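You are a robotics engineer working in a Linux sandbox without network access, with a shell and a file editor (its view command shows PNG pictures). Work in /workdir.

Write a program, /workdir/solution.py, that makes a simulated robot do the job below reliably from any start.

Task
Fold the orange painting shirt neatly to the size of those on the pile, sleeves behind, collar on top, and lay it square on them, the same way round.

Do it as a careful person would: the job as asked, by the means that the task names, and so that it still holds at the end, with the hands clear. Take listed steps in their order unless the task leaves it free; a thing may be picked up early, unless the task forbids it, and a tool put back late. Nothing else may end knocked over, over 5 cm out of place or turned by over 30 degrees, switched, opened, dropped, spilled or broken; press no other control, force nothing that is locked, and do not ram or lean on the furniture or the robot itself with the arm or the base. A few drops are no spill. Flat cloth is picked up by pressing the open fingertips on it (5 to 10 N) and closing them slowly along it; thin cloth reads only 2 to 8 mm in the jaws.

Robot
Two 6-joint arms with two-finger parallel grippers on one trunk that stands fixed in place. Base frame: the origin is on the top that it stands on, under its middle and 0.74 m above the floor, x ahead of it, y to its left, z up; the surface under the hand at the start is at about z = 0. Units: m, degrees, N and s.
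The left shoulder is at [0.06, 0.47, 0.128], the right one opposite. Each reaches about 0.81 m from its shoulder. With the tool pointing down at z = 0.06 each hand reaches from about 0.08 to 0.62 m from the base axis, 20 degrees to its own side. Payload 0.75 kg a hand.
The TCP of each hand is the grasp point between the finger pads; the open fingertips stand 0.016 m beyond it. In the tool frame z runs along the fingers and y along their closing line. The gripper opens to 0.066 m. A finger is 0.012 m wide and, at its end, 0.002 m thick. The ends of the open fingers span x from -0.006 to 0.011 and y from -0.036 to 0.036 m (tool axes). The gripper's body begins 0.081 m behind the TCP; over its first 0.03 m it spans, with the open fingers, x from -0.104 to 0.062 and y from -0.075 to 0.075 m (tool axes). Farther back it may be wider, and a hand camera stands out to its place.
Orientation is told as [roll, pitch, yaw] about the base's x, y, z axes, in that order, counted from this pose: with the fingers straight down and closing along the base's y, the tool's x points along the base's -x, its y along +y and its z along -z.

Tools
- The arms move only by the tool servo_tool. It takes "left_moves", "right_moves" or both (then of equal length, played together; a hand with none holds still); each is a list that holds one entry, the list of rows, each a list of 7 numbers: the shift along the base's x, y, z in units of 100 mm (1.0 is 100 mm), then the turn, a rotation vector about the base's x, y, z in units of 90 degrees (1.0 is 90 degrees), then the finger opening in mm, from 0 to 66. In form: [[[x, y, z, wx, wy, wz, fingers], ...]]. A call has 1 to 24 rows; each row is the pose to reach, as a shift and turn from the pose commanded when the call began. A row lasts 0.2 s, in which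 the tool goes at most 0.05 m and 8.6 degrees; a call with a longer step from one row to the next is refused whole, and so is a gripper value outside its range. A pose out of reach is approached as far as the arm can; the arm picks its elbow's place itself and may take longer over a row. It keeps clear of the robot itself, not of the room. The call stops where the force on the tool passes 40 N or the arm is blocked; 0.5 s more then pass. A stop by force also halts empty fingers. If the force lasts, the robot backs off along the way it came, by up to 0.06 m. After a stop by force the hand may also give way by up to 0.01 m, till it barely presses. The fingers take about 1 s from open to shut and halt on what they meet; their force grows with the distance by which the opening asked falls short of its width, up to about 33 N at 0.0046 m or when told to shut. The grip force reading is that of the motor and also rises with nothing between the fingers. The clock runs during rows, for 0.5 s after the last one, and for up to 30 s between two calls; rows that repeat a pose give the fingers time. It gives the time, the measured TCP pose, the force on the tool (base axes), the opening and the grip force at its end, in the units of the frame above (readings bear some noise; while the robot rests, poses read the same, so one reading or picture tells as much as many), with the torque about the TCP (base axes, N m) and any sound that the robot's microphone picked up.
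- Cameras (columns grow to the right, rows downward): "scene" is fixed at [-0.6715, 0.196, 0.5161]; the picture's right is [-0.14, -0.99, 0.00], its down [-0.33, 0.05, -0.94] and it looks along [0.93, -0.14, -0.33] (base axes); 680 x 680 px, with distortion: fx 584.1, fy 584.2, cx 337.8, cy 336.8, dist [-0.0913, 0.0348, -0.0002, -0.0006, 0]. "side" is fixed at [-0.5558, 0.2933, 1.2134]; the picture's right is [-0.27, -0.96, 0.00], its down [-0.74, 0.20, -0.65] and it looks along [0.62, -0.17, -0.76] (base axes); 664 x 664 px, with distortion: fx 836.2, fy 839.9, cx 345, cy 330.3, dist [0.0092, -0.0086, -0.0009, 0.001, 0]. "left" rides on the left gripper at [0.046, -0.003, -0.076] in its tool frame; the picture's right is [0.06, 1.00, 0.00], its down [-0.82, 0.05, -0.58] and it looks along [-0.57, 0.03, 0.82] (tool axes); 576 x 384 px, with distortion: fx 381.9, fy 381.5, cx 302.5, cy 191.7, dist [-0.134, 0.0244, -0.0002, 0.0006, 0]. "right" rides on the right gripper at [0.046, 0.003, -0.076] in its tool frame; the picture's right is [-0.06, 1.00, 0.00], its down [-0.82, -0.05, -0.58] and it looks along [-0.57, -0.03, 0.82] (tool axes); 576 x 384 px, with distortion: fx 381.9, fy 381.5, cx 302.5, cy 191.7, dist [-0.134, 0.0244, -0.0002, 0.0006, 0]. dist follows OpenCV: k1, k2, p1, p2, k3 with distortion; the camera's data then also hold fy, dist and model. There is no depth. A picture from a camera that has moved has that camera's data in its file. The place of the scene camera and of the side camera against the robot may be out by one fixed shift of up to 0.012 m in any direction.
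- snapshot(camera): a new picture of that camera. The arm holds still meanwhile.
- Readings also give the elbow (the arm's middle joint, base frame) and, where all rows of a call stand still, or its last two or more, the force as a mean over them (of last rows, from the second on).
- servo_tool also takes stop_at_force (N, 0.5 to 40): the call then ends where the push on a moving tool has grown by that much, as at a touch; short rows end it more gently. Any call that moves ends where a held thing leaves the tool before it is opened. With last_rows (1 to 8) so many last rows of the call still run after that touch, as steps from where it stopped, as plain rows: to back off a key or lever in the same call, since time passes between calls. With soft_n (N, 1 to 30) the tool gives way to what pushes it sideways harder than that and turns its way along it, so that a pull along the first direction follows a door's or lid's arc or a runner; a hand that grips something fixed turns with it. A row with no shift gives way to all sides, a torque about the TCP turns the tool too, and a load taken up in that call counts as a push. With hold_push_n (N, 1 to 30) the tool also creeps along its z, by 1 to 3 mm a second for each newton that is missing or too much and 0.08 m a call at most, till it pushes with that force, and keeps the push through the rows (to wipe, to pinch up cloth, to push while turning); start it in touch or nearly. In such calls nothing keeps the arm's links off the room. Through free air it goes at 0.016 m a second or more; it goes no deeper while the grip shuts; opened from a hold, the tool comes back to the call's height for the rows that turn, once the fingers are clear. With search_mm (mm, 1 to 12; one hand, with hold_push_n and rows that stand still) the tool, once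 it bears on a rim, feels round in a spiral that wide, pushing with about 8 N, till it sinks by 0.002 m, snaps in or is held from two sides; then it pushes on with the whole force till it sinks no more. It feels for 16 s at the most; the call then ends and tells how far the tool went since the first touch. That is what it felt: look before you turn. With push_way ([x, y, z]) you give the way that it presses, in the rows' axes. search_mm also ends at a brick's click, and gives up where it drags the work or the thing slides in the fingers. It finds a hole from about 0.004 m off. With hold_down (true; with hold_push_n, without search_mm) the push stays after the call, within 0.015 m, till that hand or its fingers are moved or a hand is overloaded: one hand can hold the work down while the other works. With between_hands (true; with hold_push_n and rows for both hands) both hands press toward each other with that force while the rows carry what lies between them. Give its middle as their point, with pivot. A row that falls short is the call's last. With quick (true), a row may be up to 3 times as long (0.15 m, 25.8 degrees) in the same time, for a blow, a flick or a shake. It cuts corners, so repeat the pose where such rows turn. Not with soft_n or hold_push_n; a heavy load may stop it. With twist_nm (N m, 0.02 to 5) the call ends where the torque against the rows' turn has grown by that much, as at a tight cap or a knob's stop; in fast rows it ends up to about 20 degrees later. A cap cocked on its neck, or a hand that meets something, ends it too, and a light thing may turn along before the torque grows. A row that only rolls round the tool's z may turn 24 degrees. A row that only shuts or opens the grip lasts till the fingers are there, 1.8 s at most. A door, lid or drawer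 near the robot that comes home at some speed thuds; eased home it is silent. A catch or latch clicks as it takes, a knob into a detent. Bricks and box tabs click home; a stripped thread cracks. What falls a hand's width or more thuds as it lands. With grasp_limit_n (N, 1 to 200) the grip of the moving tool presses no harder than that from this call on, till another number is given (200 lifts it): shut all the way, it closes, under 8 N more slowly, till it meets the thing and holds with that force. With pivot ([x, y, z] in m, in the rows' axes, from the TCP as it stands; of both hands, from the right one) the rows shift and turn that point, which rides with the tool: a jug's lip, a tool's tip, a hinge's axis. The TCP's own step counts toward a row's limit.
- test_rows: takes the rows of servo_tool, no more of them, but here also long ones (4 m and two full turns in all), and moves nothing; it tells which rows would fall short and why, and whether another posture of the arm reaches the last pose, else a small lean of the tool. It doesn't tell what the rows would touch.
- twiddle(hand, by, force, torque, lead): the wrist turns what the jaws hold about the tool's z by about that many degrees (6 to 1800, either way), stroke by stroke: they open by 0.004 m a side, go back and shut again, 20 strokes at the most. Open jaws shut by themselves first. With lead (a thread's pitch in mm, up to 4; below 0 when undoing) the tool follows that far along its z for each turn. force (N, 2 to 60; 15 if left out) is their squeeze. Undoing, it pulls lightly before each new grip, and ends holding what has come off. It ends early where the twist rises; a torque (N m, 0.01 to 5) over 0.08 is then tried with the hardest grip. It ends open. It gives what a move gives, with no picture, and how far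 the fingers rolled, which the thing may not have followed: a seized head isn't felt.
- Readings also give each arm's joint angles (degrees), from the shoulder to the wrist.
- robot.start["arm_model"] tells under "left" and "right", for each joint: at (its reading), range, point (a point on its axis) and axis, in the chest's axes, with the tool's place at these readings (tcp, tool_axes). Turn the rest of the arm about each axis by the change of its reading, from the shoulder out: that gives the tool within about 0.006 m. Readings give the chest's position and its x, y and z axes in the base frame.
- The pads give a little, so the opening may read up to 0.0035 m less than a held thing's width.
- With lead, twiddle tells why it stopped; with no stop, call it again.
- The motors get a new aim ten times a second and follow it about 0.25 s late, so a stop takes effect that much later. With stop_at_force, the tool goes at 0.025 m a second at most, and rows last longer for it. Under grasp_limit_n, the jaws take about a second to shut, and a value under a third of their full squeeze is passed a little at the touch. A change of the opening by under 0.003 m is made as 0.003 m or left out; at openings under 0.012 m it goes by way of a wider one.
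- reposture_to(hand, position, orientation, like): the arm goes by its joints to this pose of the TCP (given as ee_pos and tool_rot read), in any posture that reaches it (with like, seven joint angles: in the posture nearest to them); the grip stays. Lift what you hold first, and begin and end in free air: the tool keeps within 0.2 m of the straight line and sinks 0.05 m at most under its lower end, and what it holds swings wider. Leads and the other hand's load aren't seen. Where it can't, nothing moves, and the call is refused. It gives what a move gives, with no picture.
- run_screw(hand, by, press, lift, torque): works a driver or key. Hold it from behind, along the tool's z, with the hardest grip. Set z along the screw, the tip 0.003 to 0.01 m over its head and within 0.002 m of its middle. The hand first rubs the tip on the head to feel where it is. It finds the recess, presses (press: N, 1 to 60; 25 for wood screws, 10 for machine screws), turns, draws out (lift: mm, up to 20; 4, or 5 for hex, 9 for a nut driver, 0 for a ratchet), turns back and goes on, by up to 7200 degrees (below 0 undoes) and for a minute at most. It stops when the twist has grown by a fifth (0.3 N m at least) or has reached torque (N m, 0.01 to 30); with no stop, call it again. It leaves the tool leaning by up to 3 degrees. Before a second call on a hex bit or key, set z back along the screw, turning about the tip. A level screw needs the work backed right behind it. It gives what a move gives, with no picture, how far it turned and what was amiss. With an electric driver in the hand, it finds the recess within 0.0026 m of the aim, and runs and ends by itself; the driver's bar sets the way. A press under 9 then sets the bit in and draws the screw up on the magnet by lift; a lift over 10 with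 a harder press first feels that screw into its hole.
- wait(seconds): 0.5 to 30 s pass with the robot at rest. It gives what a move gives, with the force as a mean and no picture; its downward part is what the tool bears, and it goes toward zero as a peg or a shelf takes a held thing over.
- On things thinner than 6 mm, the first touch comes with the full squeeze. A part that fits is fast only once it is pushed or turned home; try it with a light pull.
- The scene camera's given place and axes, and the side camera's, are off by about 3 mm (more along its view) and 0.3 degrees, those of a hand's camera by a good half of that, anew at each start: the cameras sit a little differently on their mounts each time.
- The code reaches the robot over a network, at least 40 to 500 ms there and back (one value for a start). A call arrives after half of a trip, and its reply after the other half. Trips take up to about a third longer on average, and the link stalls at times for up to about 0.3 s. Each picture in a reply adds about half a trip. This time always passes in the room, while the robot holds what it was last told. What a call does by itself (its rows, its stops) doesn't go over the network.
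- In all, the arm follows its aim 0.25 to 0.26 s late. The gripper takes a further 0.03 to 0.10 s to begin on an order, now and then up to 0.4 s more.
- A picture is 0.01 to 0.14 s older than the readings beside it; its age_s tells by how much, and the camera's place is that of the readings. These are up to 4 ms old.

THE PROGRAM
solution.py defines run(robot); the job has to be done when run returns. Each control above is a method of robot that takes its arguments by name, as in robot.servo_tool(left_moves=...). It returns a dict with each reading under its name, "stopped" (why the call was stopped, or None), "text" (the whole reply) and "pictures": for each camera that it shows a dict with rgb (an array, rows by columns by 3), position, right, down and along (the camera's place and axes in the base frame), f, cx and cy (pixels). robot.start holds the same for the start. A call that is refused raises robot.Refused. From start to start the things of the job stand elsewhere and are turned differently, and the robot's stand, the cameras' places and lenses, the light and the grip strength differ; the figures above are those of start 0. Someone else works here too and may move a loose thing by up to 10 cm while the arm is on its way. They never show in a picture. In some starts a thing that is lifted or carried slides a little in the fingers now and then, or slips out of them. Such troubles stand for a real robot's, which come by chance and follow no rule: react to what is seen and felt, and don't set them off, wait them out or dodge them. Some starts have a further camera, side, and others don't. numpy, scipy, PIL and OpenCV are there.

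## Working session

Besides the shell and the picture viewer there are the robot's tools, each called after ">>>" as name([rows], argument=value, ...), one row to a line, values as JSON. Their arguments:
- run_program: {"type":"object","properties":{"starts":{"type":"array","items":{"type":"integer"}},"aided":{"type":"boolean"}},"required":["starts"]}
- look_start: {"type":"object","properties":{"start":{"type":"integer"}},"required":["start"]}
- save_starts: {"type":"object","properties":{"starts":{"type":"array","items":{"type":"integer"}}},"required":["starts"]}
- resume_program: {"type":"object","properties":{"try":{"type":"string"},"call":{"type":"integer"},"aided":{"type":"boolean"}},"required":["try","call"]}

Start 0 reads:
clock: 0.0
left_ee_pos: [0.3007, 0.4597, 0.2632]
left_tool_rot: [0.1, 0.7, 0.0]
left_wrist_force: [0.0, 0.4, 0.7]
left_torque: [0.06, 0.0, 0.0]
left_grip_width: 0.066
left_finger_force: 0.1
left_joint angles: [2.5, -21.5, 0.0, 105.0, 0.0, 97.2, 2.5]
left_elbow: [0.0048, 0.472, 0.429]
right_ee_pos: [0.3952, -0.4706, 0.203]
right_tool_rot: [-0.2, 0.9, 0.1]
right_wrist_force: [0.3, -0.8, -0.2]
right_torque: [-0.02, -0.04, 0.03]
right_grip_width: 0.066
right_finger_force: 0.0
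right_joint angles: [0.0, -3.8, 0.0, 99.2, -0.2, 85.5, -0.2]
right_elbow: [0.1, -0.4701, 0.4311]
chest position: [-0.0, -0.0001, 0.1279]
chest axes: [[1.0, 0.0, 0.0], [0.0, 1.0, 0.0], [0.0, 0.0, 1.0]]
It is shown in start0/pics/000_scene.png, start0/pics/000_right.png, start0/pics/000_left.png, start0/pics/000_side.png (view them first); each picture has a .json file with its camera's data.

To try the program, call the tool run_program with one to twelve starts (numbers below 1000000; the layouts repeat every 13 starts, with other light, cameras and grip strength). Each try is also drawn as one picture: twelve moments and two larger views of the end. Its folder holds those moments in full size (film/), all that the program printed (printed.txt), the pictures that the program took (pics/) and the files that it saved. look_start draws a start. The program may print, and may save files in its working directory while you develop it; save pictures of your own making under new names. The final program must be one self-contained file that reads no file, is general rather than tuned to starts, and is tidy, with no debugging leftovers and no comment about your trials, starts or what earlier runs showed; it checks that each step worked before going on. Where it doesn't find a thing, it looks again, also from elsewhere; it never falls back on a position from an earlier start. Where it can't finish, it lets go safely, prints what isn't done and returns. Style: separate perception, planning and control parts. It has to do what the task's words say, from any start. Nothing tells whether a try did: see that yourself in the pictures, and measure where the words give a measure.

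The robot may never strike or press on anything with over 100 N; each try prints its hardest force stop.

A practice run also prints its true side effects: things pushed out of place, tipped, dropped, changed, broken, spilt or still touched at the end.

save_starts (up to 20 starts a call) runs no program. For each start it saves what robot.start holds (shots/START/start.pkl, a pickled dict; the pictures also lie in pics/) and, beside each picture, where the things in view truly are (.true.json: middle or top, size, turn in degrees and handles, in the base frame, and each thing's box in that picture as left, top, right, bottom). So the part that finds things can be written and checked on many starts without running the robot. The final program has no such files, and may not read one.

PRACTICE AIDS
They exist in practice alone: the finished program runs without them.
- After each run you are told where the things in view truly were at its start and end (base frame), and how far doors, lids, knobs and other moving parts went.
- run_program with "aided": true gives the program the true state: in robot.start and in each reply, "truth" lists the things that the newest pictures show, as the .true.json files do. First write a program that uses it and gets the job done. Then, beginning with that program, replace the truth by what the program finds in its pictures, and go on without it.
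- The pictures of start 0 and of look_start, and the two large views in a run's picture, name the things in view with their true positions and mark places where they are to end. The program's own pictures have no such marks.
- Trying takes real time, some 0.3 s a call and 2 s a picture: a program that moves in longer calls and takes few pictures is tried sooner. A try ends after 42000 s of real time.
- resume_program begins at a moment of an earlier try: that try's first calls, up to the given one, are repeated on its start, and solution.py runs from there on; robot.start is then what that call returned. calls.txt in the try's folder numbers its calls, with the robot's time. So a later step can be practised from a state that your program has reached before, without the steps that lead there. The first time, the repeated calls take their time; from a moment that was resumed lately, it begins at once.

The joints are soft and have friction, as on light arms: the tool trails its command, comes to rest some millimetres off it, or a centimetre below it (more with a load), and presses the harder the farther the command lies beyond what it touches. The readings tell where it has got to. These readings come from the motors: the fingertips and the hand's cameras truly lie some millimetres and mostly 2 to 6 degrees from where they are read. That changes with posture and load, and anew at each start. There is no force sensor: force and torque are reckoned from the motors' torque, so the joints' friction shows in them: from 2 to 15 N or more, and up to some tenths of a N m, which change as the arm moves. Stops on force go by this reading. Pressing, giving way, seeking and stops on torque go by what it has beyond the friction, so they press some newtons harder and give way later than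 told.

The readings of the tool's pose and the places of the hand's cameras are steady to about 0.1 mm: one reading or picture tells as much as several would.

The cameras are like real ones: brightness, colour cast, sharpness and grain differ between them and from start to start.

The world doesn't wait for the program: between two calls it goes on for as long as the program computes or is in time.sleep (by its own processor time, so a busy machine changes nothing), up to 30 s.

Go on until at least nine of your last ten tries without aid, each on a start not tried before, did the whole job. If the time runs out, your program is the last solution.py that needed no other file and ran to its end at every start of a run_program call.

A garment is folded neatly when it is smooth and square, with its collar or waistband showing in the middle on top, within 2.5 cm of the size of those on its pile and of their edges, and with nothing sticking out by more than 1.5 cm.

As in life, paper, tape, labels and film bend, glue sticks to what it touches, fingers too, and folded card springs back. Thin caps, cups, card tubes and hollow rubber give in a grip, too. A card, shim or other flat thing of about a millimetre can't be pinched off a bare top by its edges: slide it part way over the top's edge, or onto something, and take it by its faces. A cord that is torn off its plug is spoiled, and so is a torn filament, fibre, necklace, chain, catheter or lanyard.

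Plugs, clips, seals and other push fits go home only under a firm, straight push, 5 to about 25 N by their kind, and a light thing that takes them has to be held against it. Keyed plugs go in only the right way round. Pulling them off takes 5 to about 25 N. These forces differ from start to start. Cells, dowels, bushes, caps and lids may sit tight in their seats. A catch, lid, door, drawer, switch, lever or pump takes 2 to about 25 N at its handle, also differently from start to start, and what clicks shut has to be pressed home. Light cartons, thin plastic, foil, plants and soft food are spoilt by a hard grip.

```bash
cd /workdir && ls -laR . | head -50 && cat start0/pics/*.json; nproc; free -g; python3 -c "import numpy, scipy, cv2, PIL; print(numpy.__version__, scipy.__version__, cv2.__version__, PIL.__version__)"; pip list 2>/dev/null
```

```text
.:
total 16
drwxr-xr-x  4 agent agent 4096 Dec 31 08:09 .
drwxr-xr-x 22 root  root  4096 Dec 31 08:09 ..
drwxr-xr-x  2 agent agent 4096 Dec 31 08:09 pics
drwxr-xr-x  3 agent agent 4096 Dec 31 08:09 start0

./pics:
total 8
drwxr-xr-x 2 agent agent 4096 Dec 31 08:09 .
drwxr-xr-x 4 agent agent 4096 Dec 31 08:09 ..

./start0:
total 12
drwxr-xr-x 3 agent agent 4096 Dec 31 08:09 .
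drwxr-xr-x 4 agent agent 4096 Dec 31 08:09 ..
drwxr-xr-x 2 agent agent 4096 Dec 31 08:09 pics

./start0/pics:
total 1788
drwxr-xr-x 2 agent agent   4096 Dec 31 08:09 .
drwxr-xr-x 3 agent agent   4096 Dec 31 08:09 ..
-rw-r--r-- 1 agent agent    276 Jan  1  1970 000_left.json
-rw-r--r-- 1 agent agent 267816 Jan  1  1970 000_left.png
-rw-r--r-- 1 agent agent    277 Jan  1  1970 000_right.json
-rw-r--r-- 1 agent agent 280578 Jan  1  1970 000_right.png
-rw-r--r-- 1 agent agent    279 Jan  1  1970 000_scene.json
-rw-r--r-- 1 agent agent 639222 Jan  1  1970 000_scene.png
-rw-r--r-- 1 agent agent    277 Jan  1  1970 000_side.json
-rw-r--r-- 1 agent agent 606703 Jan  1  1970 000_side.png
{"position": [0.2553, 0.4571, 0.3394], "right": [-0.0598, 0.9982, 0.0018], "down": [0.8231, 0.0482, 0.5658], "along": [0.5647, 0.0353, -0.8245], "f": 381.9, "cx": 302.5, "cy": 191.7, "fy": 381.5, "dist": [-0.134, 0.0244, -0.0002, 0.0006, 0], "model": "radial", "age_s": 0.094}{"position": [0.3499, -0.469, 0.2802], "right": [0.0582, 0.9983, -0.004], "down": [0.8248, -0.0459, 0.5635], "along": [0.5624, -0.0361, -0.8261], "f": 381.9, "cx": 302.5, "cy": 191.7, "fy": 381.5, "dist": [-0.134, 0.0244, -0.0002, 0.0006, 0], "model": "radial", "age_s": 0.124}{"position": [-0.6715, 0.196, 0.5161], "right": [-0.1437, -0.9896, 0.0], "down": [-0.3314, 0.0481, -0.9422], "along": [0.9325, -0.1354, -0.3349], "f": 584.1, "cx": 337.8, "cy": 336.8, "fy": 584.2, "dist": [-0.0913, 0.0348, -0.0002, -0.0006, 0], "model": "radial", "age_s": 0.118}{"position": [-0.5558, 0.2933, 1.2134], "right": [-0.268, -0.9634, 0.0], "down": [-0.7361, 0.2048, -0.6451], "along": [0.6215, -0.1729, -0.7641], "f": 836.2, "cx": 345.0, "cy": 330.3, "fy": 839.9, "dist": [0.0092, -0.0086, -0.0009, 0.001, 0], "model": "radial", "age_s": 0.118}2
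               total        used        free      shared  buff/cache   available
Mem:               3           0           3           0           0           3
Swap:              0           0           0
2.3.5 1.16.1 4.12.0 12.3.0
```

View /workdir/start0/pics/000_scene.png

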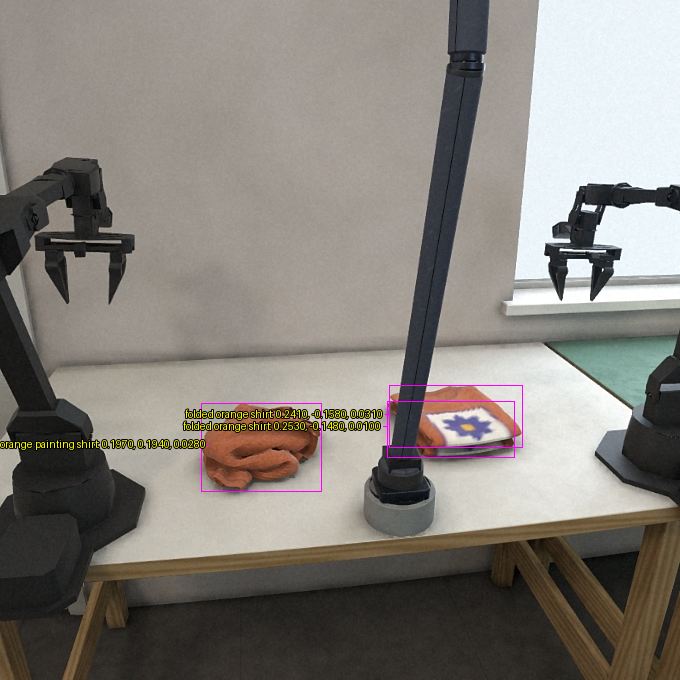

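View /workdir/start0/pics/000_side.png

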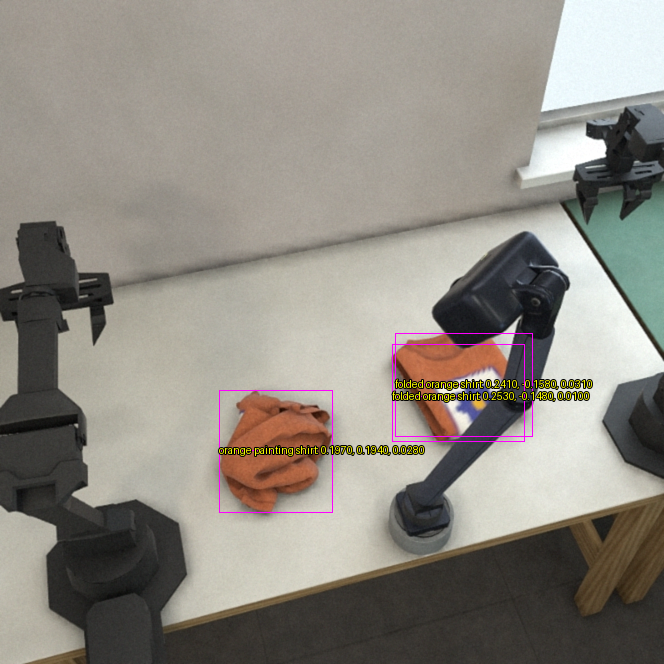

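View /workdir/start0/pics/000_left.png

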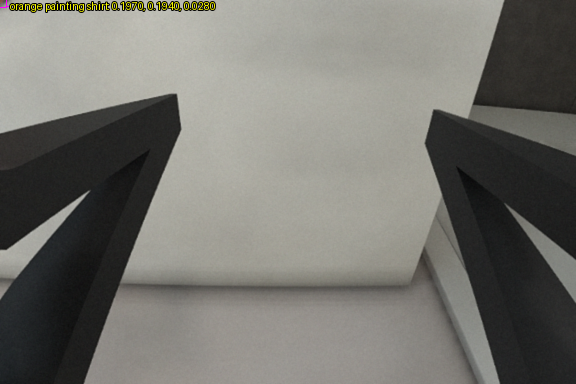

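View /workdir/start0/pics/000_right.png

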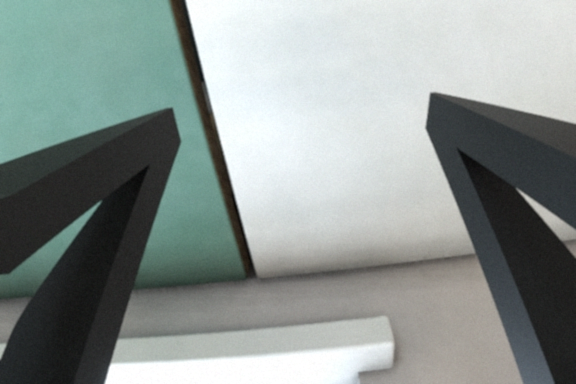

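>>> save_starts(starts=[0,1,2,3,4,5,6,7,8,9,10,11,12])

```text
shots/0: start.pkl, pics/000_scene.true.json, pics/000_right.true.json, pics/000_left.true.json, pics/000_side.true.json
shots/1: start.pkl, pics/000_scene.true.json, pics/000_right.true.json, pics/000_left.true.json, pics/000_side.true.json
shots/2: start.pkl, pics/000_scene.true.json, pics/000_right.true.json, pics/000_left.true.json, pics/000_side.true.json
shots/3: start.pkl, pics/000_scene.true.json, pics/000_right.true.json, pics/000_left.true.json, pics/000_side.true.json
shots/4: start.pkl, pics/000_scene.true.json, pics/000_right.true.json, pics/000_left.true.json, pics/000_side.true.json
shots/5: start.pkl, pics/000_scene.true.json, pics/000_right.true.json, pics/000_left.true.json, pics/000_side.true.json
shots/6: start.pkl, pics/000_scene.true.json, pics/000_right.true.json, pics/000_left.true.json, pics/000_side.true.json
shots/7: start.pkl, pics/000_scene.true.json, pics/000_right.true.json, pics/000_left.true.json, pics/000_side.true.json
shots/8: start.pkl, pics/000_scene.true.json, pics/000_right.true.json, pics/000_left.true.json, pics/000_side.true.json
shots/9: start.pkl, pics/000_scene.true.json, pics/000_right.true.json, pics/000_left.true.json, pics/000_side.true.json
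shots/10: start.pkl, pics/000_scene.true.json, pics/000_right.true.json, pics/000_left.true.json, pics/000_side.true.json
shots/11: start.pkl, pics/000_scene.true.json, pics/000_right.true.json, pics/000_left.true.json, pics/000_side.true.json
shots/12: start.pkl, pics/000_scene.true.json, pics/000_right.true.json, pics/000_left.true.json, pics/000_side.true.json
```

```bash
cd /workdir && ls shots/0 shots/0/pics; cat shots/0/pics/000_scene.true.json; python3 -c "
import pickle,numpy as np
np.set_printoptions(precision=4,suppress=True)
s=pickle.load(open('shots/0/start.pkl','rb'))
for k,v in s.items():
    if k=='pictures':
        for c,p in v.items(): print(c,{a:(b if a!='rgb' else b.shape) for a,b in p.items()})
    else: print(k,v)
"
```

```text
shots/0:
pics
start.pkl

shots/0/pics:
000_left.json
000_left.png
000_left.true.json
000_right.json
000_right.png
000_right.true.json
000_scene.json
000_scene.png
000_scene.true.json
000_side.json
000_side.png
000_side.true.json
{"time_s": 0.0, "things": [{"name": "orange painting shirt", "centre": [0.197, 0.194, 0.028], "corners": [[0.082, 0.226, 0.013], [0.23, 0.086, 0.011], [0.324, 0.198, 0.008], [0.16, 0.286, 0.038]], "top_z": 0.073, "own_corners": [[0.133, 0.184, 0.002], [0.195, 0.116, 0.002], [0.234, 0.104, 0.001], [0.123, 0.25, 0.001]], "lies_open": 0.2, "neck": [0.297, 0.217, 0.002], "box": [201, 403, 321, 491]}, {"name": "folded orange shirt", "centre": [0.241, -0.158, 0.031], "size": [0.189, 0.229, 0.021], "yaw": -83.0, "tilt": 0, "foot_top_z": [0.021, 0.042], "box": [389, 385, 522, 447]}, {"name": "folded orange shirt", "centre": [0.253, -0.148, 0.01], "size": [0.189, 0.229, 0.021], "yaw": -86.0, "tilt": 0, "foot_top_z": [-0.002, 0.022], "box": [387, 401, 514, 457]}]}stopped None
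text clock: 0.0
left_ee_pos: [0.3007, 0.4597, 0.2632]
left_tool_rot: [0.1, 0.7, 0.0]
left_wrist_force: [0.0, 0.4, 0.7]
left_torque: [0.06, 0.0, 0.0]
left_grip_width: 0.066
left_finger_force: 0.1
left_joint angles: [2.5, -21.5, 0.0, 105.0, 0.0, 97.2, 2.5]
left_elbow: [0.0048, 0.472, 0.429]
right_ee_pos: [0.3952, -0.4706, 0.203]
right_tool_rot: [-0.2, 0.9, 0.1]
right_wrist_force: [0.3, -0.8, -0.2]
right_torque: [-0.02, -0.04, 0.03]
right_grip_width: 0.066
right_finger_force: 0.0
right_joint angles: [0.0, -3.8, 0.0, 99.2, -0.2, 85.5, -0.2]
right_elbow: [0.1, -0.4701, 0.4311]
chest position: [-0.0, -0.0001, 0.1279]
chest axes: [[1.0, 0.0, 0.0], [0.0, 1.0, 0.0], [0.0, 0.0, 1.0]]
clock 0.0
left_ee_pos [0.3007, 0.4597, 0.2632]
left_tool_rot [0.1, 0.7, 0.0]
left_wrist_force [0.0, 0.4, 0.7]
left_torque [0.06, 0.0, 0.0]
left_grip_width 0.066
left_finger_force 0.1
left_joint angles [2.5, -21.5, 0.0, 105.0, 0.0, 97.2, 2.5]
left_elbow [0.0048, 0.472, 0.429]
right_ee_pos [0.3952, -0.4706, 0.203]
right_tool_rot [-0.2, 0.9, 0.1]
right_wrist_force [0.3, -0.8, -0.2]
right_torque [-0.02, -0.04, 0.03]
right_grip_width 0.066
right_finger_force 0.0
right_joint angles [0.0, -3.8, 0.0, 99.2, -0.2, 85.5, -0.2]
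right_elbow [0.1, -0.4701, 0.4311]
chest position [-0.0, -0.0001, 0.1279]
chest axes [[1.0, 0.0, 0.0], [0.0, 1.0, 0.0], [0.0, 0.0, 1.0]]
scene {'position': array([-0.6715,  0.196 ,  0.5161]), 'right': array([-0.1437, -0.9896,  0.    ]), 'down': array([-0.3314,  0.0481, -0.9422]), 'along': array([ 0.9325, -0.1354, -0.3349]), 'f': 584.1, 'cx': 337.8, 'cy': 336.8, 'fy': 584.2, 'dist': array([-0.0913,  0.0348, -0.0002, -0.0006,  0.    ]), 'model': 'radial', 'age_s': 0.118, 'rgb': (680, 680, 3)}
right {'position': array([ 0.3499, -0.469 ,  0.2802]), 'right': array([ 0.0582,  0.9983, -0.004 ]), 'down': array([ 0.8248, -0.0459,  0.5635]), 'along': array([ 0.5624, -0.0361, -0.8261]), 'f': 381.9, 'cx': 302.5, 'cy': 191.7, 'fy': 381.5, 'dist': array([-0.134 ,  0.0244, -0.0002,  0.0006,  0.    ]), 'model': 'radial', 'age_s': 0.124, 'rgb': (384, 576, 3)}
left {'position': array([0.2553, 0.4571, 0.3394]), 'right': array([-0.0598,  0.9982,  0.0018]), 'down': array([0.8231, 0.0482, 0.5658]), 'along': array([ 0.5647,  0.0353, -0.8245]), 'f': 381.9, 'cx': 302.5, 'cy': 191.7, 'fy': 381.5, 'dist': array([-0.134 ,  0.0244, -0.0002,  0.0006,  0.    ]), 'model': 'radial', 'age_s': 0.094, 'rgb': (384, 576, 3)}
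side {'position': array([-0.5558,  0.2933,  1.2134]), 'right': array([-0.268 , -0.9634,  0.    ]), 'down': array([-0.7361,  0.2048, -0.6451]), 'along': array([ 0.6215, -0.1729, -0.7641]), 'f': 836.2, 'cx': 345.0, 'cy': 330.3, 'fy': 839.9, 'dist': array([ 0.0092, -0.0086, -0.0009,  0.001 ,  0.    ]), 'model': 'radial', 'age_s': 0.118, 'rgb': (664, 664, 3)}
arm_model {'left': {'at': [2.49, -21.51, 0.0, 105.03, -0.04, 97.2, 2.46], 'range': [[-175.0, 175.0], [-104.0, 70.0], [0.0, 0.0], [2.0, 178.0], [-175.0, 175.0], [-105.0, 126.0], [-175.0, 175.0]], 'point': [[0.06, 0.47, -0.048], [0.06, 0.47, 0.0], [0.06, 0.47, 0.0], [0.0054, 0.4724, 0.301], [0.204, 0.4637, 0.3235], [0.3032, 0.4594, 0.3348], [0.3019, 0.4596, 0.2301]], 'axis': [[0.0, 0.0, -1.0], [0.0434, 0.9991, 0.0], [0.0, 0.0, 0.0], [0.0434, 0.9991, 0.0], [-0.9927, 0.0432, -0.1129], [0.0434, 0.9991, 0.0008], [0.0126, -0.0013, 0.9999]], 'slides': [False, False, False, False, False, False, False], 'tcp': [0.3008, 0.4597, 0.1351], 'tool_axes': [[-0.9999, -0.0004, 0.0118], [-0.0004, 1.0, 0.0013], [-0.0118, 0.0013, -0.9999]]}, 'right': {'at': [-0.05, -3.77, 0.0, 99.22, -0.16, 85.46, -0.18], 'range': [[-175.0, 175.0], [-104.0, 70.0], [0.0, 0.0], [2.0, 178.0], [-175.0, 175.0], [-105.0, 126.0], [-175.0, 175.0]], 'point': [[0.06, -0.47, -0.048], [0.06, -0.47, 0.0], [0.06, -0.47, 0.0], [0.0997, -0.47, 0.3033], [0.2988, -0.4702, 0.2843], [0.3983, -0.4703, 0.2749], [0.3967, -0.4706, 0.1701]], 'axis': [[0.0, 0.0, 1.0], [0.0008, 1.0, 0.0], [0.0, 0.0, 0.0], [0.0008, 1.0, 0.0], [0.9955, -0.0008, -0.0948], [0.0006, 1.0, -0.0027], [-0.0158, -0.0027, -0.9999]], 'slides': [False, False, False, False, False, False, False], 'tcp': [0.3952, -0.4708, 0.0751], 'tool_axes': [[-0.9999, -0.0018, 0.015], [-0.0019, 1.0, -0.0027], [-0.015, -0.0027, -0.9999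]]}}
```

```bash
cd /workdir && mkdir -p dev v && python3 -c "
import pickle,numpy as np,json,cv2
ims=[];ims2=[]
for i in range(13):
    s=pickle.load(open(f'shots/{i}/start.pkl','rb'))
    print(i,list(s['pictures']), s['left_ee_pos'],s['right_ee_pos'],s['pictures']['scene']['position'],s['pictures']['scene']['rgb'].shape,s['pictures'].get('side',{}).get('position'))
    t=json.load(open(f'shots/{i}/pics/000_scene.true.json'))
    print('   ',t)
    ims.append(cv2.resize(s['pictures']['scene']['rgb'],(450,450),interpolation=cv2.INTER_AREA))
    ims2.append(cv2.resize(s['pictures']['side']['rgb'],(450,450),interpolation=cv2.INTER_AREA) if 'side' in s['pictures'] else ims[0]*0)
for n,l in (('scene',ims),('side',ims2)):
    l=l+[l[0]*0]*3
    cv2.imwrite(f'v/all_{n}.png',np.vstack([np.hstack(l[i*4:i*4+4]) for i in range(4)])[:,:,::-1])
"
```

```text
0 ['scene', 'right', 'left', 'side'] [0.3007, 0.4597, 0.2632] [0.3952, -0.4706, 0.203] [-0.6715  0.196   0.5161] (680, 680, 3) [-0.5558  0.2933  1.2134]
    {'time_s': 0.0, 'things': [{'name': 'orange painting shirt', 'centre': [0.197, 0.194, 0.028], 'corners': [[0.082, 0.226, 0.013], [0.23, 0.086, 0.011], [0.324, 0.198, 0.008], [0.16, 0.286, 0.038]], 'top_z': 0.073, 'own_corners': [[0.133, 0.184, 0.002], [0.195, 0.116, 0.002], [0.234, 0.104, 0.001], [0.123, 0.25, 0.001]], 'lies_open': 0.2, 'neck': [0.297, 0.217, 0.002], 'box': [201, 403, 321, 491]}, {'name': 'folded orange shirt', 'centre': [0.241, -0.158, 0.031], 'size': [0.189, 0.229, 0.021], 'yaw': -83.0, 'tilt': 0, 'foot_top_z': [0.021, 0.042], 'box': [389, 385, 522, 447]}, {'name': 'folded orange shirt', 'centre': [0.253, -0.148, 0.01], 'size': [0.189, 0.229, 0.021], 'yaw': -86.0, 'tilt': 0, 'foot_top_z': [-0.002, 0.022], 'box': [387, 401, 514, 457]}]}
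1 ['scene', 'right', 'left', 'side'] [0.3117, 0.3601, 0.294] [0.3954, -0.4696, 0.2032] [-1.0237  0.191   0.5258] (680, 680, 3) [-0.1784  0.3763  0.9271]
    {'time_s': 0.0, 'things': [{'name': 'orange painting shirt', 'centre': [0.127, 0.1, 0.028], 'corners': [[0.052, 0.194, 0.013], [0.091, -0.006, 0.011], [0.232, 0.03, 0.008], [0.15, 0.197, 0.038]], 'top_z': 0.073, 'own_corners': [[0.069, 0.13, 0.002], [0.08, 0.039, 0.002], [0.105, 0.006, 0.001], [0.1, 0.189, 0.001]], 'lies_open': 0.21, 'neck': [0.221, 0.06, 0.002], 'box': [202, 407, 333, 488]}, {'name': 'folded orange shirt', 'centre': [0.136, -0.265, 0.031], 'size': [0.189, 0.229, 0.021], 'yaw': -100.0, 'tilt': 0, 'foot_top_z': [0.021, 0.042], 'box': [440, 406, 569, 463]}, {'name': 'folded orange shirt', 'centre': [0.145, -0.267, 0.01], 'size': [0.189, 0.229, 0.021], 'yaw': -103.0, 'tilt': 0, 'foot_top_z': [-0.002, 0.022], 'box': [438, 416, 561, 474]}]}
2 ['scene', 'right', 'left', 'side'] [0.3955, 0.4697, 0.203] [0.2723, -0.3181, 0.3593] [0.8078 0.6492 0.4879] (680, 680, 3) [ 0.6292 -0.3076  0.8616]
    {'time_s': 0.0, 'things': [{'name': 'orange painting shirt', 'centre': [0.191, -0.222, 0.028], 'corners': [[0.292, -0.286, 0.013], [0.192, -0.11, 0.011], [0.069, -0.19, 0.008], [0.201, -0.321, 0.038]], 'top_z': 0.073, 'own_corners': [[0.256, -0.231, 0.002], [0.216, -0.148, 0.002], [0.182, -0.126, 0.001], [0.246, -0.297, 0.001]], 'lies_open': 0.21, 'neck': [0.09, -0.215, 0.002], 'box': [116, 347, 276, 429]}, {'name': 'orange paint pot', 'centre': [0.349, 0.74, 0.024], 'size': [0.034, 0.034, 0.047], 'yaw': -90.0, 'tilt': 0, 'foot_top_z': [0.0, 0.047]}, {'name': 'folded orange shirt', 'centre': [0.21, 0.25, 0.031], 'size': [0.189, 0.229, 0.021], 'yaw': 77.0, 'tilt': 0, 'foot_top_z': [0.021, 0.042], 'box': [334, 454, 581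, 596]}, {'name': 'black paint pot', 'centre': [0.275, 0.74, 0.024], 'size': [0.034, 0.034, 0.047], 'yaw': -90.0, 'tilt': 0, 'foot_top_z': [0.0, 0.047]}, {'name': 'folded orange shirt', 'centre': [0.2, 0.25, 0.01], 'size': [0.189, 0.229, 0.021], 'yaw': 74.0, 'tilt': 0, 'foot_top_z': [-0.002, 0.022], 'box': [335, 517, 578, 607]}, {'name': 'blue paint pot', 'centre': [0.201, 0.74, 0.024], 'size': [0.034, 0.034, 0.047], 'yaw': -90.0, 'tilt': 0, 'foot_top_z': [0.0, 0.047]}, {'name': 'purple paint pot', 'centre': [0.386, 0.81, 0.024], 'size': [0.034, 0.034, 0.047], 'yaw': -90.0, 'tilt': 0, 'foot_top_z': [0.0, 0.047]}, {'name': 'yellow paint pot', 'centre': [0.238, 0.81, 0.024], 'size': [0.034, 0.034, 0.047], 'yaw': -90.0, 'tilt': 0, 'foot_top_z': [0.0, 0.047]}, {'name': 'green paint pot', 'centre': [0.127, 0.74, 0.024], 'size': [0.034, 0.034, 0.047], 'yaw': -90.0, 'tilt': 0, 'foot_top_z': [0.0, 0.047]}, {'name': 'red paint pot', 'centre': [0.164, 0.81, 0.024], 'size': [0.034, 0.034, 0.047], 'yaw': -90.0, 'tilt': 0, 'foot_top_z': [0.0, 0.047]}]}
3 ['scene', 'right', 'left', 'side'] [0.3124, 0.3762, 0.3155] [0.3953, -0.47, 0.2033] [-0.5088  0.4847  0.5105] (680, 680, 3) [-0.3006  0.8606  0.9479]
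    {'time_s': 0.0, 'things': [{'name': 'orange painting shirt', 'centre': [0.189, 0.07, 0.028], 'corners': [[0.082, 0.122, 0.013], [0.202, -0.042, 0.011], [0.315, 0.051, 0.008], [0.169, 0.167, 0.038]], 'top_z': 0.073, 'own_corners': [[0.124, 0.071, 0.002], [0.173, -0.006, 0.002], [0.21, -0.025, 0.001], [0.126, 0.138, 0.001]], 'lies_open': 0.2, 'neck': [0.291, 0.074, 0.002], 'box': [302, 421, 440, 532]}, {'name': 'folded orange shirt', 'centre': [0.29, -0.299, 0.031], 'size': [0.189, 0.229, 0.021], 'yaw': -64.0, 'tilt': 0, 'foot_top_z': [0.021, 0.042], 'box': [455, 353, 605, 419]}, {'name': 'folded orange shirt', 'centre': [0.297, -0.294, 0.01], 'size': [0.189, 0.229, 0.021], 'yaw': -66.0, 'tilt': 0, 'foot_top_z': [-0.002, 0.022], 'box': [450, 387, 600, 432]}, {'name': 'green paint pot', 'centre': [0.273, -0.84, 0.024], 'size': [0.034, 0.034, 0.047], 'yaw': 90.0, 'tilt': 0, 'foot_top_z': [0.0, 0.047]}]}
4 ['scene', 'right', 'left', 'side'] [0.2566, 0.3308, 0.3515] [0.3956, -0.4698, 0.2034] [-0.8892  0.4537  0.5918] (680, 680, 3) [ 0.2745 -0.7311  0.7992]
    {'time_s': 0.0, 'things': [{'name': 'orange painting shirt', 'centre': [0.222, 0.113, 0.028], 'corners': [[0.163, 0.218, 0.013], [0.17, 0.014, 0.011], [0.315, 0.028, 0.008], [0.26, 0.205, 0.038]], 'top_z': 0.073, 'own_corners': [[0.169, 0.152, 0.002], [0.166, 0.06, 0.002], [0.186, 0.024, 0.001], [0.209, 0.206, 0.001]], 'lies_open': 0.2, 'neck': [0.309, 0.06, 0.002], 'box': [219, 402, 359, 484]}, {'name': 'folded orange shirt', 'centre': [0.28, -0.243, 0.031], 'size': [0.189, 0.229, 0.021], 'yaw': -118.0, 'tilt': 0, 'foot_top_z': [0.021, 0.042], 'box': [419, 374, 522, 426]}, {'name': 'folded orange shirt', 'centre': [0.289, -0.24, 0.01], 'size': [0.189, 0.229, 0.021], 'yaw': -120.0, 'tilt': 0, 'foot_top_z': [-0.002, 0.022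], 'box': [416, 383, 515, 436]}]}
5 ['scene', 'right', 'left', 'side'] [0.3965, 0.4697, 0.2603] [0.336, -0.4392, 0.2656] [ 0.998  -0.3753  0.4816] (680, 680, 3) [-0.1161 -0.65    0.7987]
    {'time_s': 0.0, 'things': [{'name': 'orange painting shirt', 'centre': [0.203, -0.112, 0.028], 'corners': [[0.295, -0.189, 0.013], [0.217, -0.001, 0.011], [0.086, -0.065, 0.008], [0.2, -0.212, 0.038]], 'top_z': 0.073, 'own_corners': [[0.266, -0.129, 0.002], [0.237, -0.042, 0.002], [0.206, -0.015, 0.001], [0.248, -0.194, 0.001]], 'lies_open': 0.2, 'neck': [0.103, -0.092, 0.002], 'box': [237, 393, 338, 465]}, {'name': 'folded orange shirt', 'centre': [0.15, 0.251, 0.031], 'size': [0.189, 0.229, 0.021], 'yaw': 124.0, 'tilt': 0, 'foot_top_z': [0.021, 0.042], 'box': [370, 364, 470, 407]}, {'name': 'orange paint pot', 'centre': [0.299, 0.79, 0.024], 'size': [0.034, 0.034, 0.047], 'yaw': -90.0, 'tilt': 0, 'foot_top_z': [0.0, 0.047], 'box': [603, 360, 619, 381]}, {'name': 'folded orange shirt', 'centre': [0.146, 0.245, 0.01], 'size': [0.189, 0.229, 0.021], 'yaw': 122.0, 'tilt': 0, 'foot_top_z': [-0.002, 0.022], 'box': [366, 388, 466, 416]}, {'name': 'black paint pot', 'centre': [0.225, 0.79, 0.024], 'size': [0.034, 0.034, 0.047], 'yaw': -90.0, 'tilt': 0, 'foot_top_z': [0.0, 0.047], 'box': [580, 353, 595, 372]}]}
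6 ['scene', 'right', 'left', 'side'] [0.3954, 0.4695, 0.2033] [0.3276, -0.5044, 0.3215] [ 0.9473 -0.5263  0.5642] (680, 680, 3) [1.12   0.7333 1.445 ]
    {'time_s': 0.0, 'things': [{'name': 'orange painting shirt', 'centre': [0.215, -0.261, 0.028], 'corners': [[0.318, -0.323, 0.013], [0.213, -0.148, 0.011], [0.092, -0.231, 0.008], [0.227, -0.359, 0.038]], 'top_z': 0.073, 'own_corners': [[0.28, -0.268, 0.002], [0.238, -0.187, 0.002], [0.204, -0.165, 0.001], [0.272, -0.335, 0.001]], 'lies_open': 0.2, 'neck': [0.113, -0.256, 0.002], 'box': [208, 405, 308, 488]}, {'name': 'folded orange shirt', 'centre': [0.219, 0.263, 0.031], 'size': [0.189, 0.229, 0.021], 'yaw': 93.0, 'tilt': 0, 'foot_top_z': [0.021, 0.042], 'box': [405, 346, 512, 397]}, {'name': 'orange paint pot', 'centre': [0.349, 0.74, 0.024], 'size': [0.034, 0.034, 0.047], 'yaw': -90.0, 'tilt': 0, 'foot_top_z': [0.0, 0.047], 'box': [603, 336, 620, 356]}, {'name': 'folded orange shirt', 'centre': [0.208, 0.257, 0.01], 'size': [0.189, 0.229, 0.021], 'yaw': 90.0, 'tilt': 0, 'foot_top_z': [-0.002, 0.022], 'box': [402, 366, 508, 405]}, {'name': 'black paint pot', 'centre': [0.275, 0.74, 0.024], 'size': [0.034, 0.034, 0.047], 'yaw': -90.0, 'tilt': 0, 'foot_top_z': [0.0, 0.047], 'box': [580, 327, 595, 347]}, {'name': 'blue paint pot', 'centre': [0.201, 0.74, 0.024], 'size': [0.034, 0.034, 0.047], 'yaw': -90.0, 'tilt': 0, 'foot_top_z': [0.0, 0.047], 'box': [559, 320, 573, 338]}, {'name': 'purple paint pot', 'centre': [0.386, 0.81, 0.024], 'size': [0.034, 0.034, 0.047], 'yaw': -90.0, 'tilt': 0, 'foot_top_z': [0.0, 0.047], 'box': [629, 335, 646, 355]}, {'name': 'teal paint pot', 'centre': [0.312, 0.81, 0.024], 'size': [0.034, 0.034, 0.047], 'yaw': -90.0, 'tilt': 0, 'foot_top_z': [0.0, 0.047], 'box': [605, 327, 620, 343]}, {'name':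 'yellow paint pot', 'centre': [0.238, 0.81, 0.024], 'size': [0.034, 0.034, 0.047], 'yaw': -90.0, 'tilt': 0, 'foot_top_z': [0.0, 0.047], 'box': [584, 319, 597, 330]}, {'name': 'green paint pot', 'centre': [0.127, 0.74, 0.024], 'size': [0.034, 0.034, 0.047], 'yaw': -90.0, 'tilt': 0, 'foot_top_z': [0.0, 0.047], 'box': [538, 312, 551, 330]}, {'name': 'red paint pot', 'centre': [0.164, 0.81, 0.024], 'size': [0.034, 0.034, 0.047], 'yaw': -90.0, 'tilt': 0, 'foot_top_z': [0.0, 0.047], 'box': [563, 311, 574, 328]}]}
7 ['scene', 'right', 'left', 'side'] [0.3388, 0.3543, 0.2801] [0.3956, -0.4706, 0.2039] [-0.6527  0.2725  0.4033] (680, 680, 3) [-4.131e-01 -7.000e-04  8.972e-01]
    {'time_s': 0.0, 'things': [{'name': 'orange painting shirt', 'centre': [0.145, 0.095, 0.028], 'corners': [[0.071, 0.189, 0.013], [0.108, -0.011, 0.011], [0.25, 0.024, 0.008], [0.169, 0.192, 0.038]], 'top_z': 0.073, 'own_corners': [[0.087, 0.125, 0.002], [0.098, 0.034, 0.002], [0.122, 0.001, 0.001], [0.118, 0.184, 0.001]], 'lies_open': 0.21, 'neck': [0.239, 0.055, 0.002], 'box': [229, 429, 398, 530]}, {'name': 'folded orange shirt', 'centre': [0.192, -0.236, 0.031], 'size': [0.189, 0.229, 0.021], 'yaw': -80.0, 'tilt': 0, 'foot_top_z': [0.021, 0.042], 'box': [449, 408, 616, 477]}, {'name': 'folded orange shirt', 'centre': [0.203, -0.224, 0.01], 'size': [0.189, 0.229, 0.021], 'yaw': -83.0, 'tilt': 0, 'foot_top_z': [-0.002, 0.022], 'box': [446, 433, 608, 490]}]}
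8 ['scene', 'right', 'left', 'side'] [0.3025, 0.4188, 0.3473] [0.3954, -0.4695, 0.2033] [-0.6397  0.9084  0.5725] (680, 680, 3) [0.157  0.6519 0.8517]
    {'time_s': 0.0, 'things': [{'name': 'orange painting shirt', 'centre': [0.234, 0.05, 0.028], 'corners': [[0.15, 0.136, 0.013], [0.207, -0.059, 0.011], [0.345, -0.01, 0.008], [0.248, 0.149, 0.038]], 'top_z': 0.073, 'own_corners': [[0.173, 0.074, 0.002], [0.193, -0.016, 0.002], [0.22, -0.046, 0.001], [0.198, 0.136, 0.001]], 'lies_open': 0.21, 'neck': [0.331, 0.02, 0.002], 'box': [314, 405, 430, 488]}, {'name': 'folded orange shirt', 'centre': [0.283, -0.279, 0.031], 'size': [0.189, 0.229, 0.021], 'yaw': -80.0, 'tilt': 0, 'foot_top_z': [0.021, 0.042], 'box': [409, 362, 520, 411]}, {'name': 'folded orange shirt', 'centre': [0.294, -0.267, 0.01], 'size': [0.189, 0.229, 0.021], 'yaw': -82.0, 'tilt': 0, 'foot_top_z': [-0.002, 0.022], 'box': [405, 389, 506, 423]}, {'name': 'green paint pot', 'centre': [0.273, -0.84, 0.024], 'size': [0.034, 0.034, 0.047], 'yaw': 90.0, 'tilt': 0, 'foot_top_z': [0.0, 0.047]}]}
9 ['scene', 'right', 'left', 'side'] [0.3229, 0.4298, 0.29] [0.3956, -0.471, 0.2031] [-0.6015  0.4723  0.396 ] (680, 680, 3) [0.5107 0.5192 0.8931]
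    {'time_s': 0.0, 'things': [{'name': 'orange painting shirt', 'centre': [0.199, 0.123, 0.028], 'corners': [[0.104, 0.196, 0.013], [0.188, 0.011, 0.011], [0.318, 0.079, 0.008], [0.199, 0.222, 0.038]], 'top_z': 0.073, 'own_corners': [[0.135, 0.138, 0.002], [0.168, 0.052, 0.002], [0.199, 0.026, 0.001], [0.151, 0.203, 0.001]], 'lies_open': 0.21, 'neck': [0.3, 0.106, 0.002], 'box': [276, 419, 415, 513]}, {'name': 'folded orange shirt', 'centre': [0.279, -0.297, 0.031], 'size': [0.189, 0.229, 0.021], 'yaw': -108.0, 'tilt': 0, 'foot_top_z': [0.021, 0.042], 'box': [478, 388, 614, 433]}, {'name': 'folded orange shirt', 'centre': [0.288, -0.296, 0.01], 'size': [0.189, 0.229, 0.021], 'yaw': -110.0, 'tilt': 0, 'foot_top_z': [-0.002, 0.022], 'box': [475, 399, 606, 444]}, {'name': 'green paint pot', 'centre': [0.273, -0.84, 0.024], 'size': [0.034, 0.034, 0.047], 'yaw': 90.0, 'tilt': 0, 'foot_top_z': [0.0, 0.047]}]}
10 ['scene', 'right', 'left', 'side'] [0.2964, 0.4254, 0.3559] [0.3953, -0.47, 0.2033] [-0.8915  1.1184  0.7709] (680, 680, 3) [-0.3464  0.7007  1.1029]
    {'time_s': 0.0, 'things': [{'name': 'orange painting shirt', 'centre': [0.189, 0.184, 0.028], 'corners': [[0.078, 0.228, 0.013], [0.21, 0.074, 0.011], [0.316, 0.175, 0.008], [0.162, 0.279, 0.038]], 'top_z': 0.073, 'own_corners': [[0.124, 0.181, 0.002], [0.179, 0.107, 0.002], [0.216, 0.091, 0.001], [0.121, 0.248, 0.001]], 'lies_open': 0.2, 'neck': [0.291, 0.196, 0.002], 'box': [294, 389, 388, 462]}, {'name': 'folded orange shirt', 'centre': [0.213, -0.253, 0.031], 'size': [0.189, 0.229, 0.021], 'yaw': -62.0, 'tilt': 0, 'foot_top_z': [0.021, 0.042], 'box': [425, 340, 528, 383]}, {'name': 'folded orange shirt', 'centre': [0.22, -0.248, 0.01], 'size': [0.189, 0.229, 0.021], 'yaw': -65.0, 'tilt': 0, 'foot_top_z': [-0.002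, 0.022], 'box': [421, 354, 526, 392]}, {'name': 'green paint pot', 'centre': [0.273, -0.74, 0.024], 'size': [0.034, 0.034, 0.047], 'yaw': 90.0, 'tilt': 0, 'foot_top_z': [0.0, 0.047], 'box': [568, 301, 579, 320]}, {'name': 'blue paint pot', 'centre': [0.199, -0.74, 0.024], 'size': [0.034, 0.034, 0.047], 'yaw': 90.0, 'tilt': 0, 'foot_top_z': [0.0, 0.047]}, {'name': 'pink paint pot', 'centre': [0.31, -0.81, 0.024], 'size': [0.034, 0.034, 0.047], 'yaw': 90.0, 'tilt': 0, 'foot_top_z': [0.0, 0.047], 'box': [572, 293, 583, 302]}, {'name': 'red paint pot', 'centre': [0.236, -0.81, 0.024], 'size': [0.034, 0.034, 0.047], 'yaw': 90.0, 'tilt': 0, 'foot_top_z': [0.0, 0.047]}, {'name': 'black paint pot', 'centre': [0.125, -0.74, 0.024], 'size': [0.034, 0.034, 0.047], 'yaw': 90.0, 'tilt': 0, 'foot_top_z': [0.0, 0.047], 'box': [616, 315, 630, 336]}, {'name': 'yellow paint pot', 'centre': [0.162, -0.81, 0.024], 'size': [0.034, 0.034, 0.047], 'yaw': 90.0, 'tilt': 0, 'foot_top_z': [0.0, 0.047], 'box': [618, 305, 632, 317]}]}
11 ['scene', 'right', 'left', 'side'] [0.3954, 0.4694, 0.2033] [0.3006, -0.3739, 0.3346] [ 1.3319 -0.311   0.6347] (680, 680, 3) [0.9317 0.2115 0.7214]
    {'time_s': 0.0, 'things': [{'name': 'orange painting shirt', 'centre': [0.194, -0.232, 0.028], 'corners': [[0.294, -0.298, 0.013], [0.196, -0.12, 0.011], [0.072, -0.198, 0.008], [0.202, -0.331, 0.038]], 'top_z': 0.073, 'own_corners': [[0.259, -0.242, 0.002], [0.22, -0.159, 0.002], [0.186, -0.136, 0.001], [0.248, -0.308, 0.001]], 'lies_open': 0.2, 'neck': [0.093, -0.224, 0.002], 'box': [147, 394, 258, 470]}, {'name': 'orange paint pot', 'centre': [0.349, 0.74, 0.024], 'size': [0.034, 0.034, 0.047], 'yaw': -90.0, 'tilt': 0, 'foot_top_z': [0.0, 0.047], 'box': [656, 382, 676, 407]}, {'name': 'black paint pot', 'centre':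 [0.275, 0.74, 0.024], 'size': [0.034, 0.034, 0.047], 'yaw': -90.0, 'tilt': 0, 'foot_top_z': [0.0, 0.047], 'box': [633, 369, 652, 393]}, {'name': 'blue paint pot', 'centre': [0.201, 0.74, 0.024], 'size': [0.034, 0.034, 0.047], 'yaw': -90.0, 'tilt': 0, 'foot_top_z': [0.0, 0.047], 'box': [611, 357, 629, 380]}, {'name': 'teal paint pot', 'centre': [0.312, 0.81, 0.024], 'size': [0.034, 0.034, 0.047], 'yaw': -90.0, 'tilt': 0, 'foot_top_z': [0.0, 0.047], 'box': [670, 371, 688, 396]}, {'name': 'folded orange shirt', 'centre': [0.154, 0.21, 0.031], 'size': [0.189, 0.229, 0.021], 'yaw': 77.0, 'tilt': 0, 'foot_top_z': [0.021, 0.042], 'box': [359, 367, 455, 414]}, {'name': 'folded orange shirt', 'centre': [0.145, 0.211, 0.01], 'size': [0.189, 0.229, 0.021], 'yaw': 74.0, 'tilt': 0, 'foot_top_z': [-0.002, 0.022], 'box': [357, 377, 449, 422]}, {'name': 'yellow paint pot', 'centre': [0.238, 0.81, 0.024], 'size': [0.034, 0.034, 0.047], 'yaw': -90.0, 'tilt': 0, 'foot_top_z': [0.0, 0.047], 'box': [648, 358, 664, 383]}, {'name': 'green paint pot', 'centre': [0.127, 0.74, 0.024], 'size': [0.034, 0.034, 0.047], 'yaw': -90.0, 'tilt': 0, 'foot_top_z': [0.0, 0.047], 'box': [592, 346, 608, 368]}, {'name': 'red paint pot', 'centre': [0.164, 0.81, 0.024], 'size': [0.034, 0.034, 0.047], 'yaw': -90.0, 'tilt': 0, 'foot_top_z': [0.0, 0.047], 'box': [626, 348, 641, 370]}]}
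12 ['scene', 'right', 'left', 'side'] [0.3969, 0.4701, 0.2618] [0.3637, -0.3891, 0.2683] [1.084  0.2019 0.3397] (680, 680, 3) [ 1.1797 -0.4731  0.8071]
    {'time_s': 0.0, 'things': [{'name': 'orange painting shirt', 'centre': [0.223, -0.184, 0.028], 'corners': [[0.311, -0.265, 0.013], [0.242, -0.073, 0.011], [0.108, -0.131, 0.008], [0.215, -0.283, 0.038]], 'top_z': 0.073, 'own_corners': [[0.285, -0.204, 0.002], [0.26, -0.115, 0.002], [0.23, -0.087, 0.001], [0.264, -0.267, 0.001]], 'lies_open': 0.2, 'neck': [0.124, -0.159, 0.002], 'box': [168, 391, 274, 444]}, {'name': 'orange paint pot', 'centre': [0.299, 0.79, 0.024], 'size': [0.034, 0.034, 0.047], 'yaw': -90.0, 'tilt': 0, 'foot_top_z': [0.0, 0.047]}, {'name': 'black paint pot', 'centre': [0.225, 0.79, 0.024], 'size': [0.034, 0.034, 0.047], 'yaw': -90.0, 'tilt': 0, 'foot_top_z': [0.0, 0.047]}]}
```

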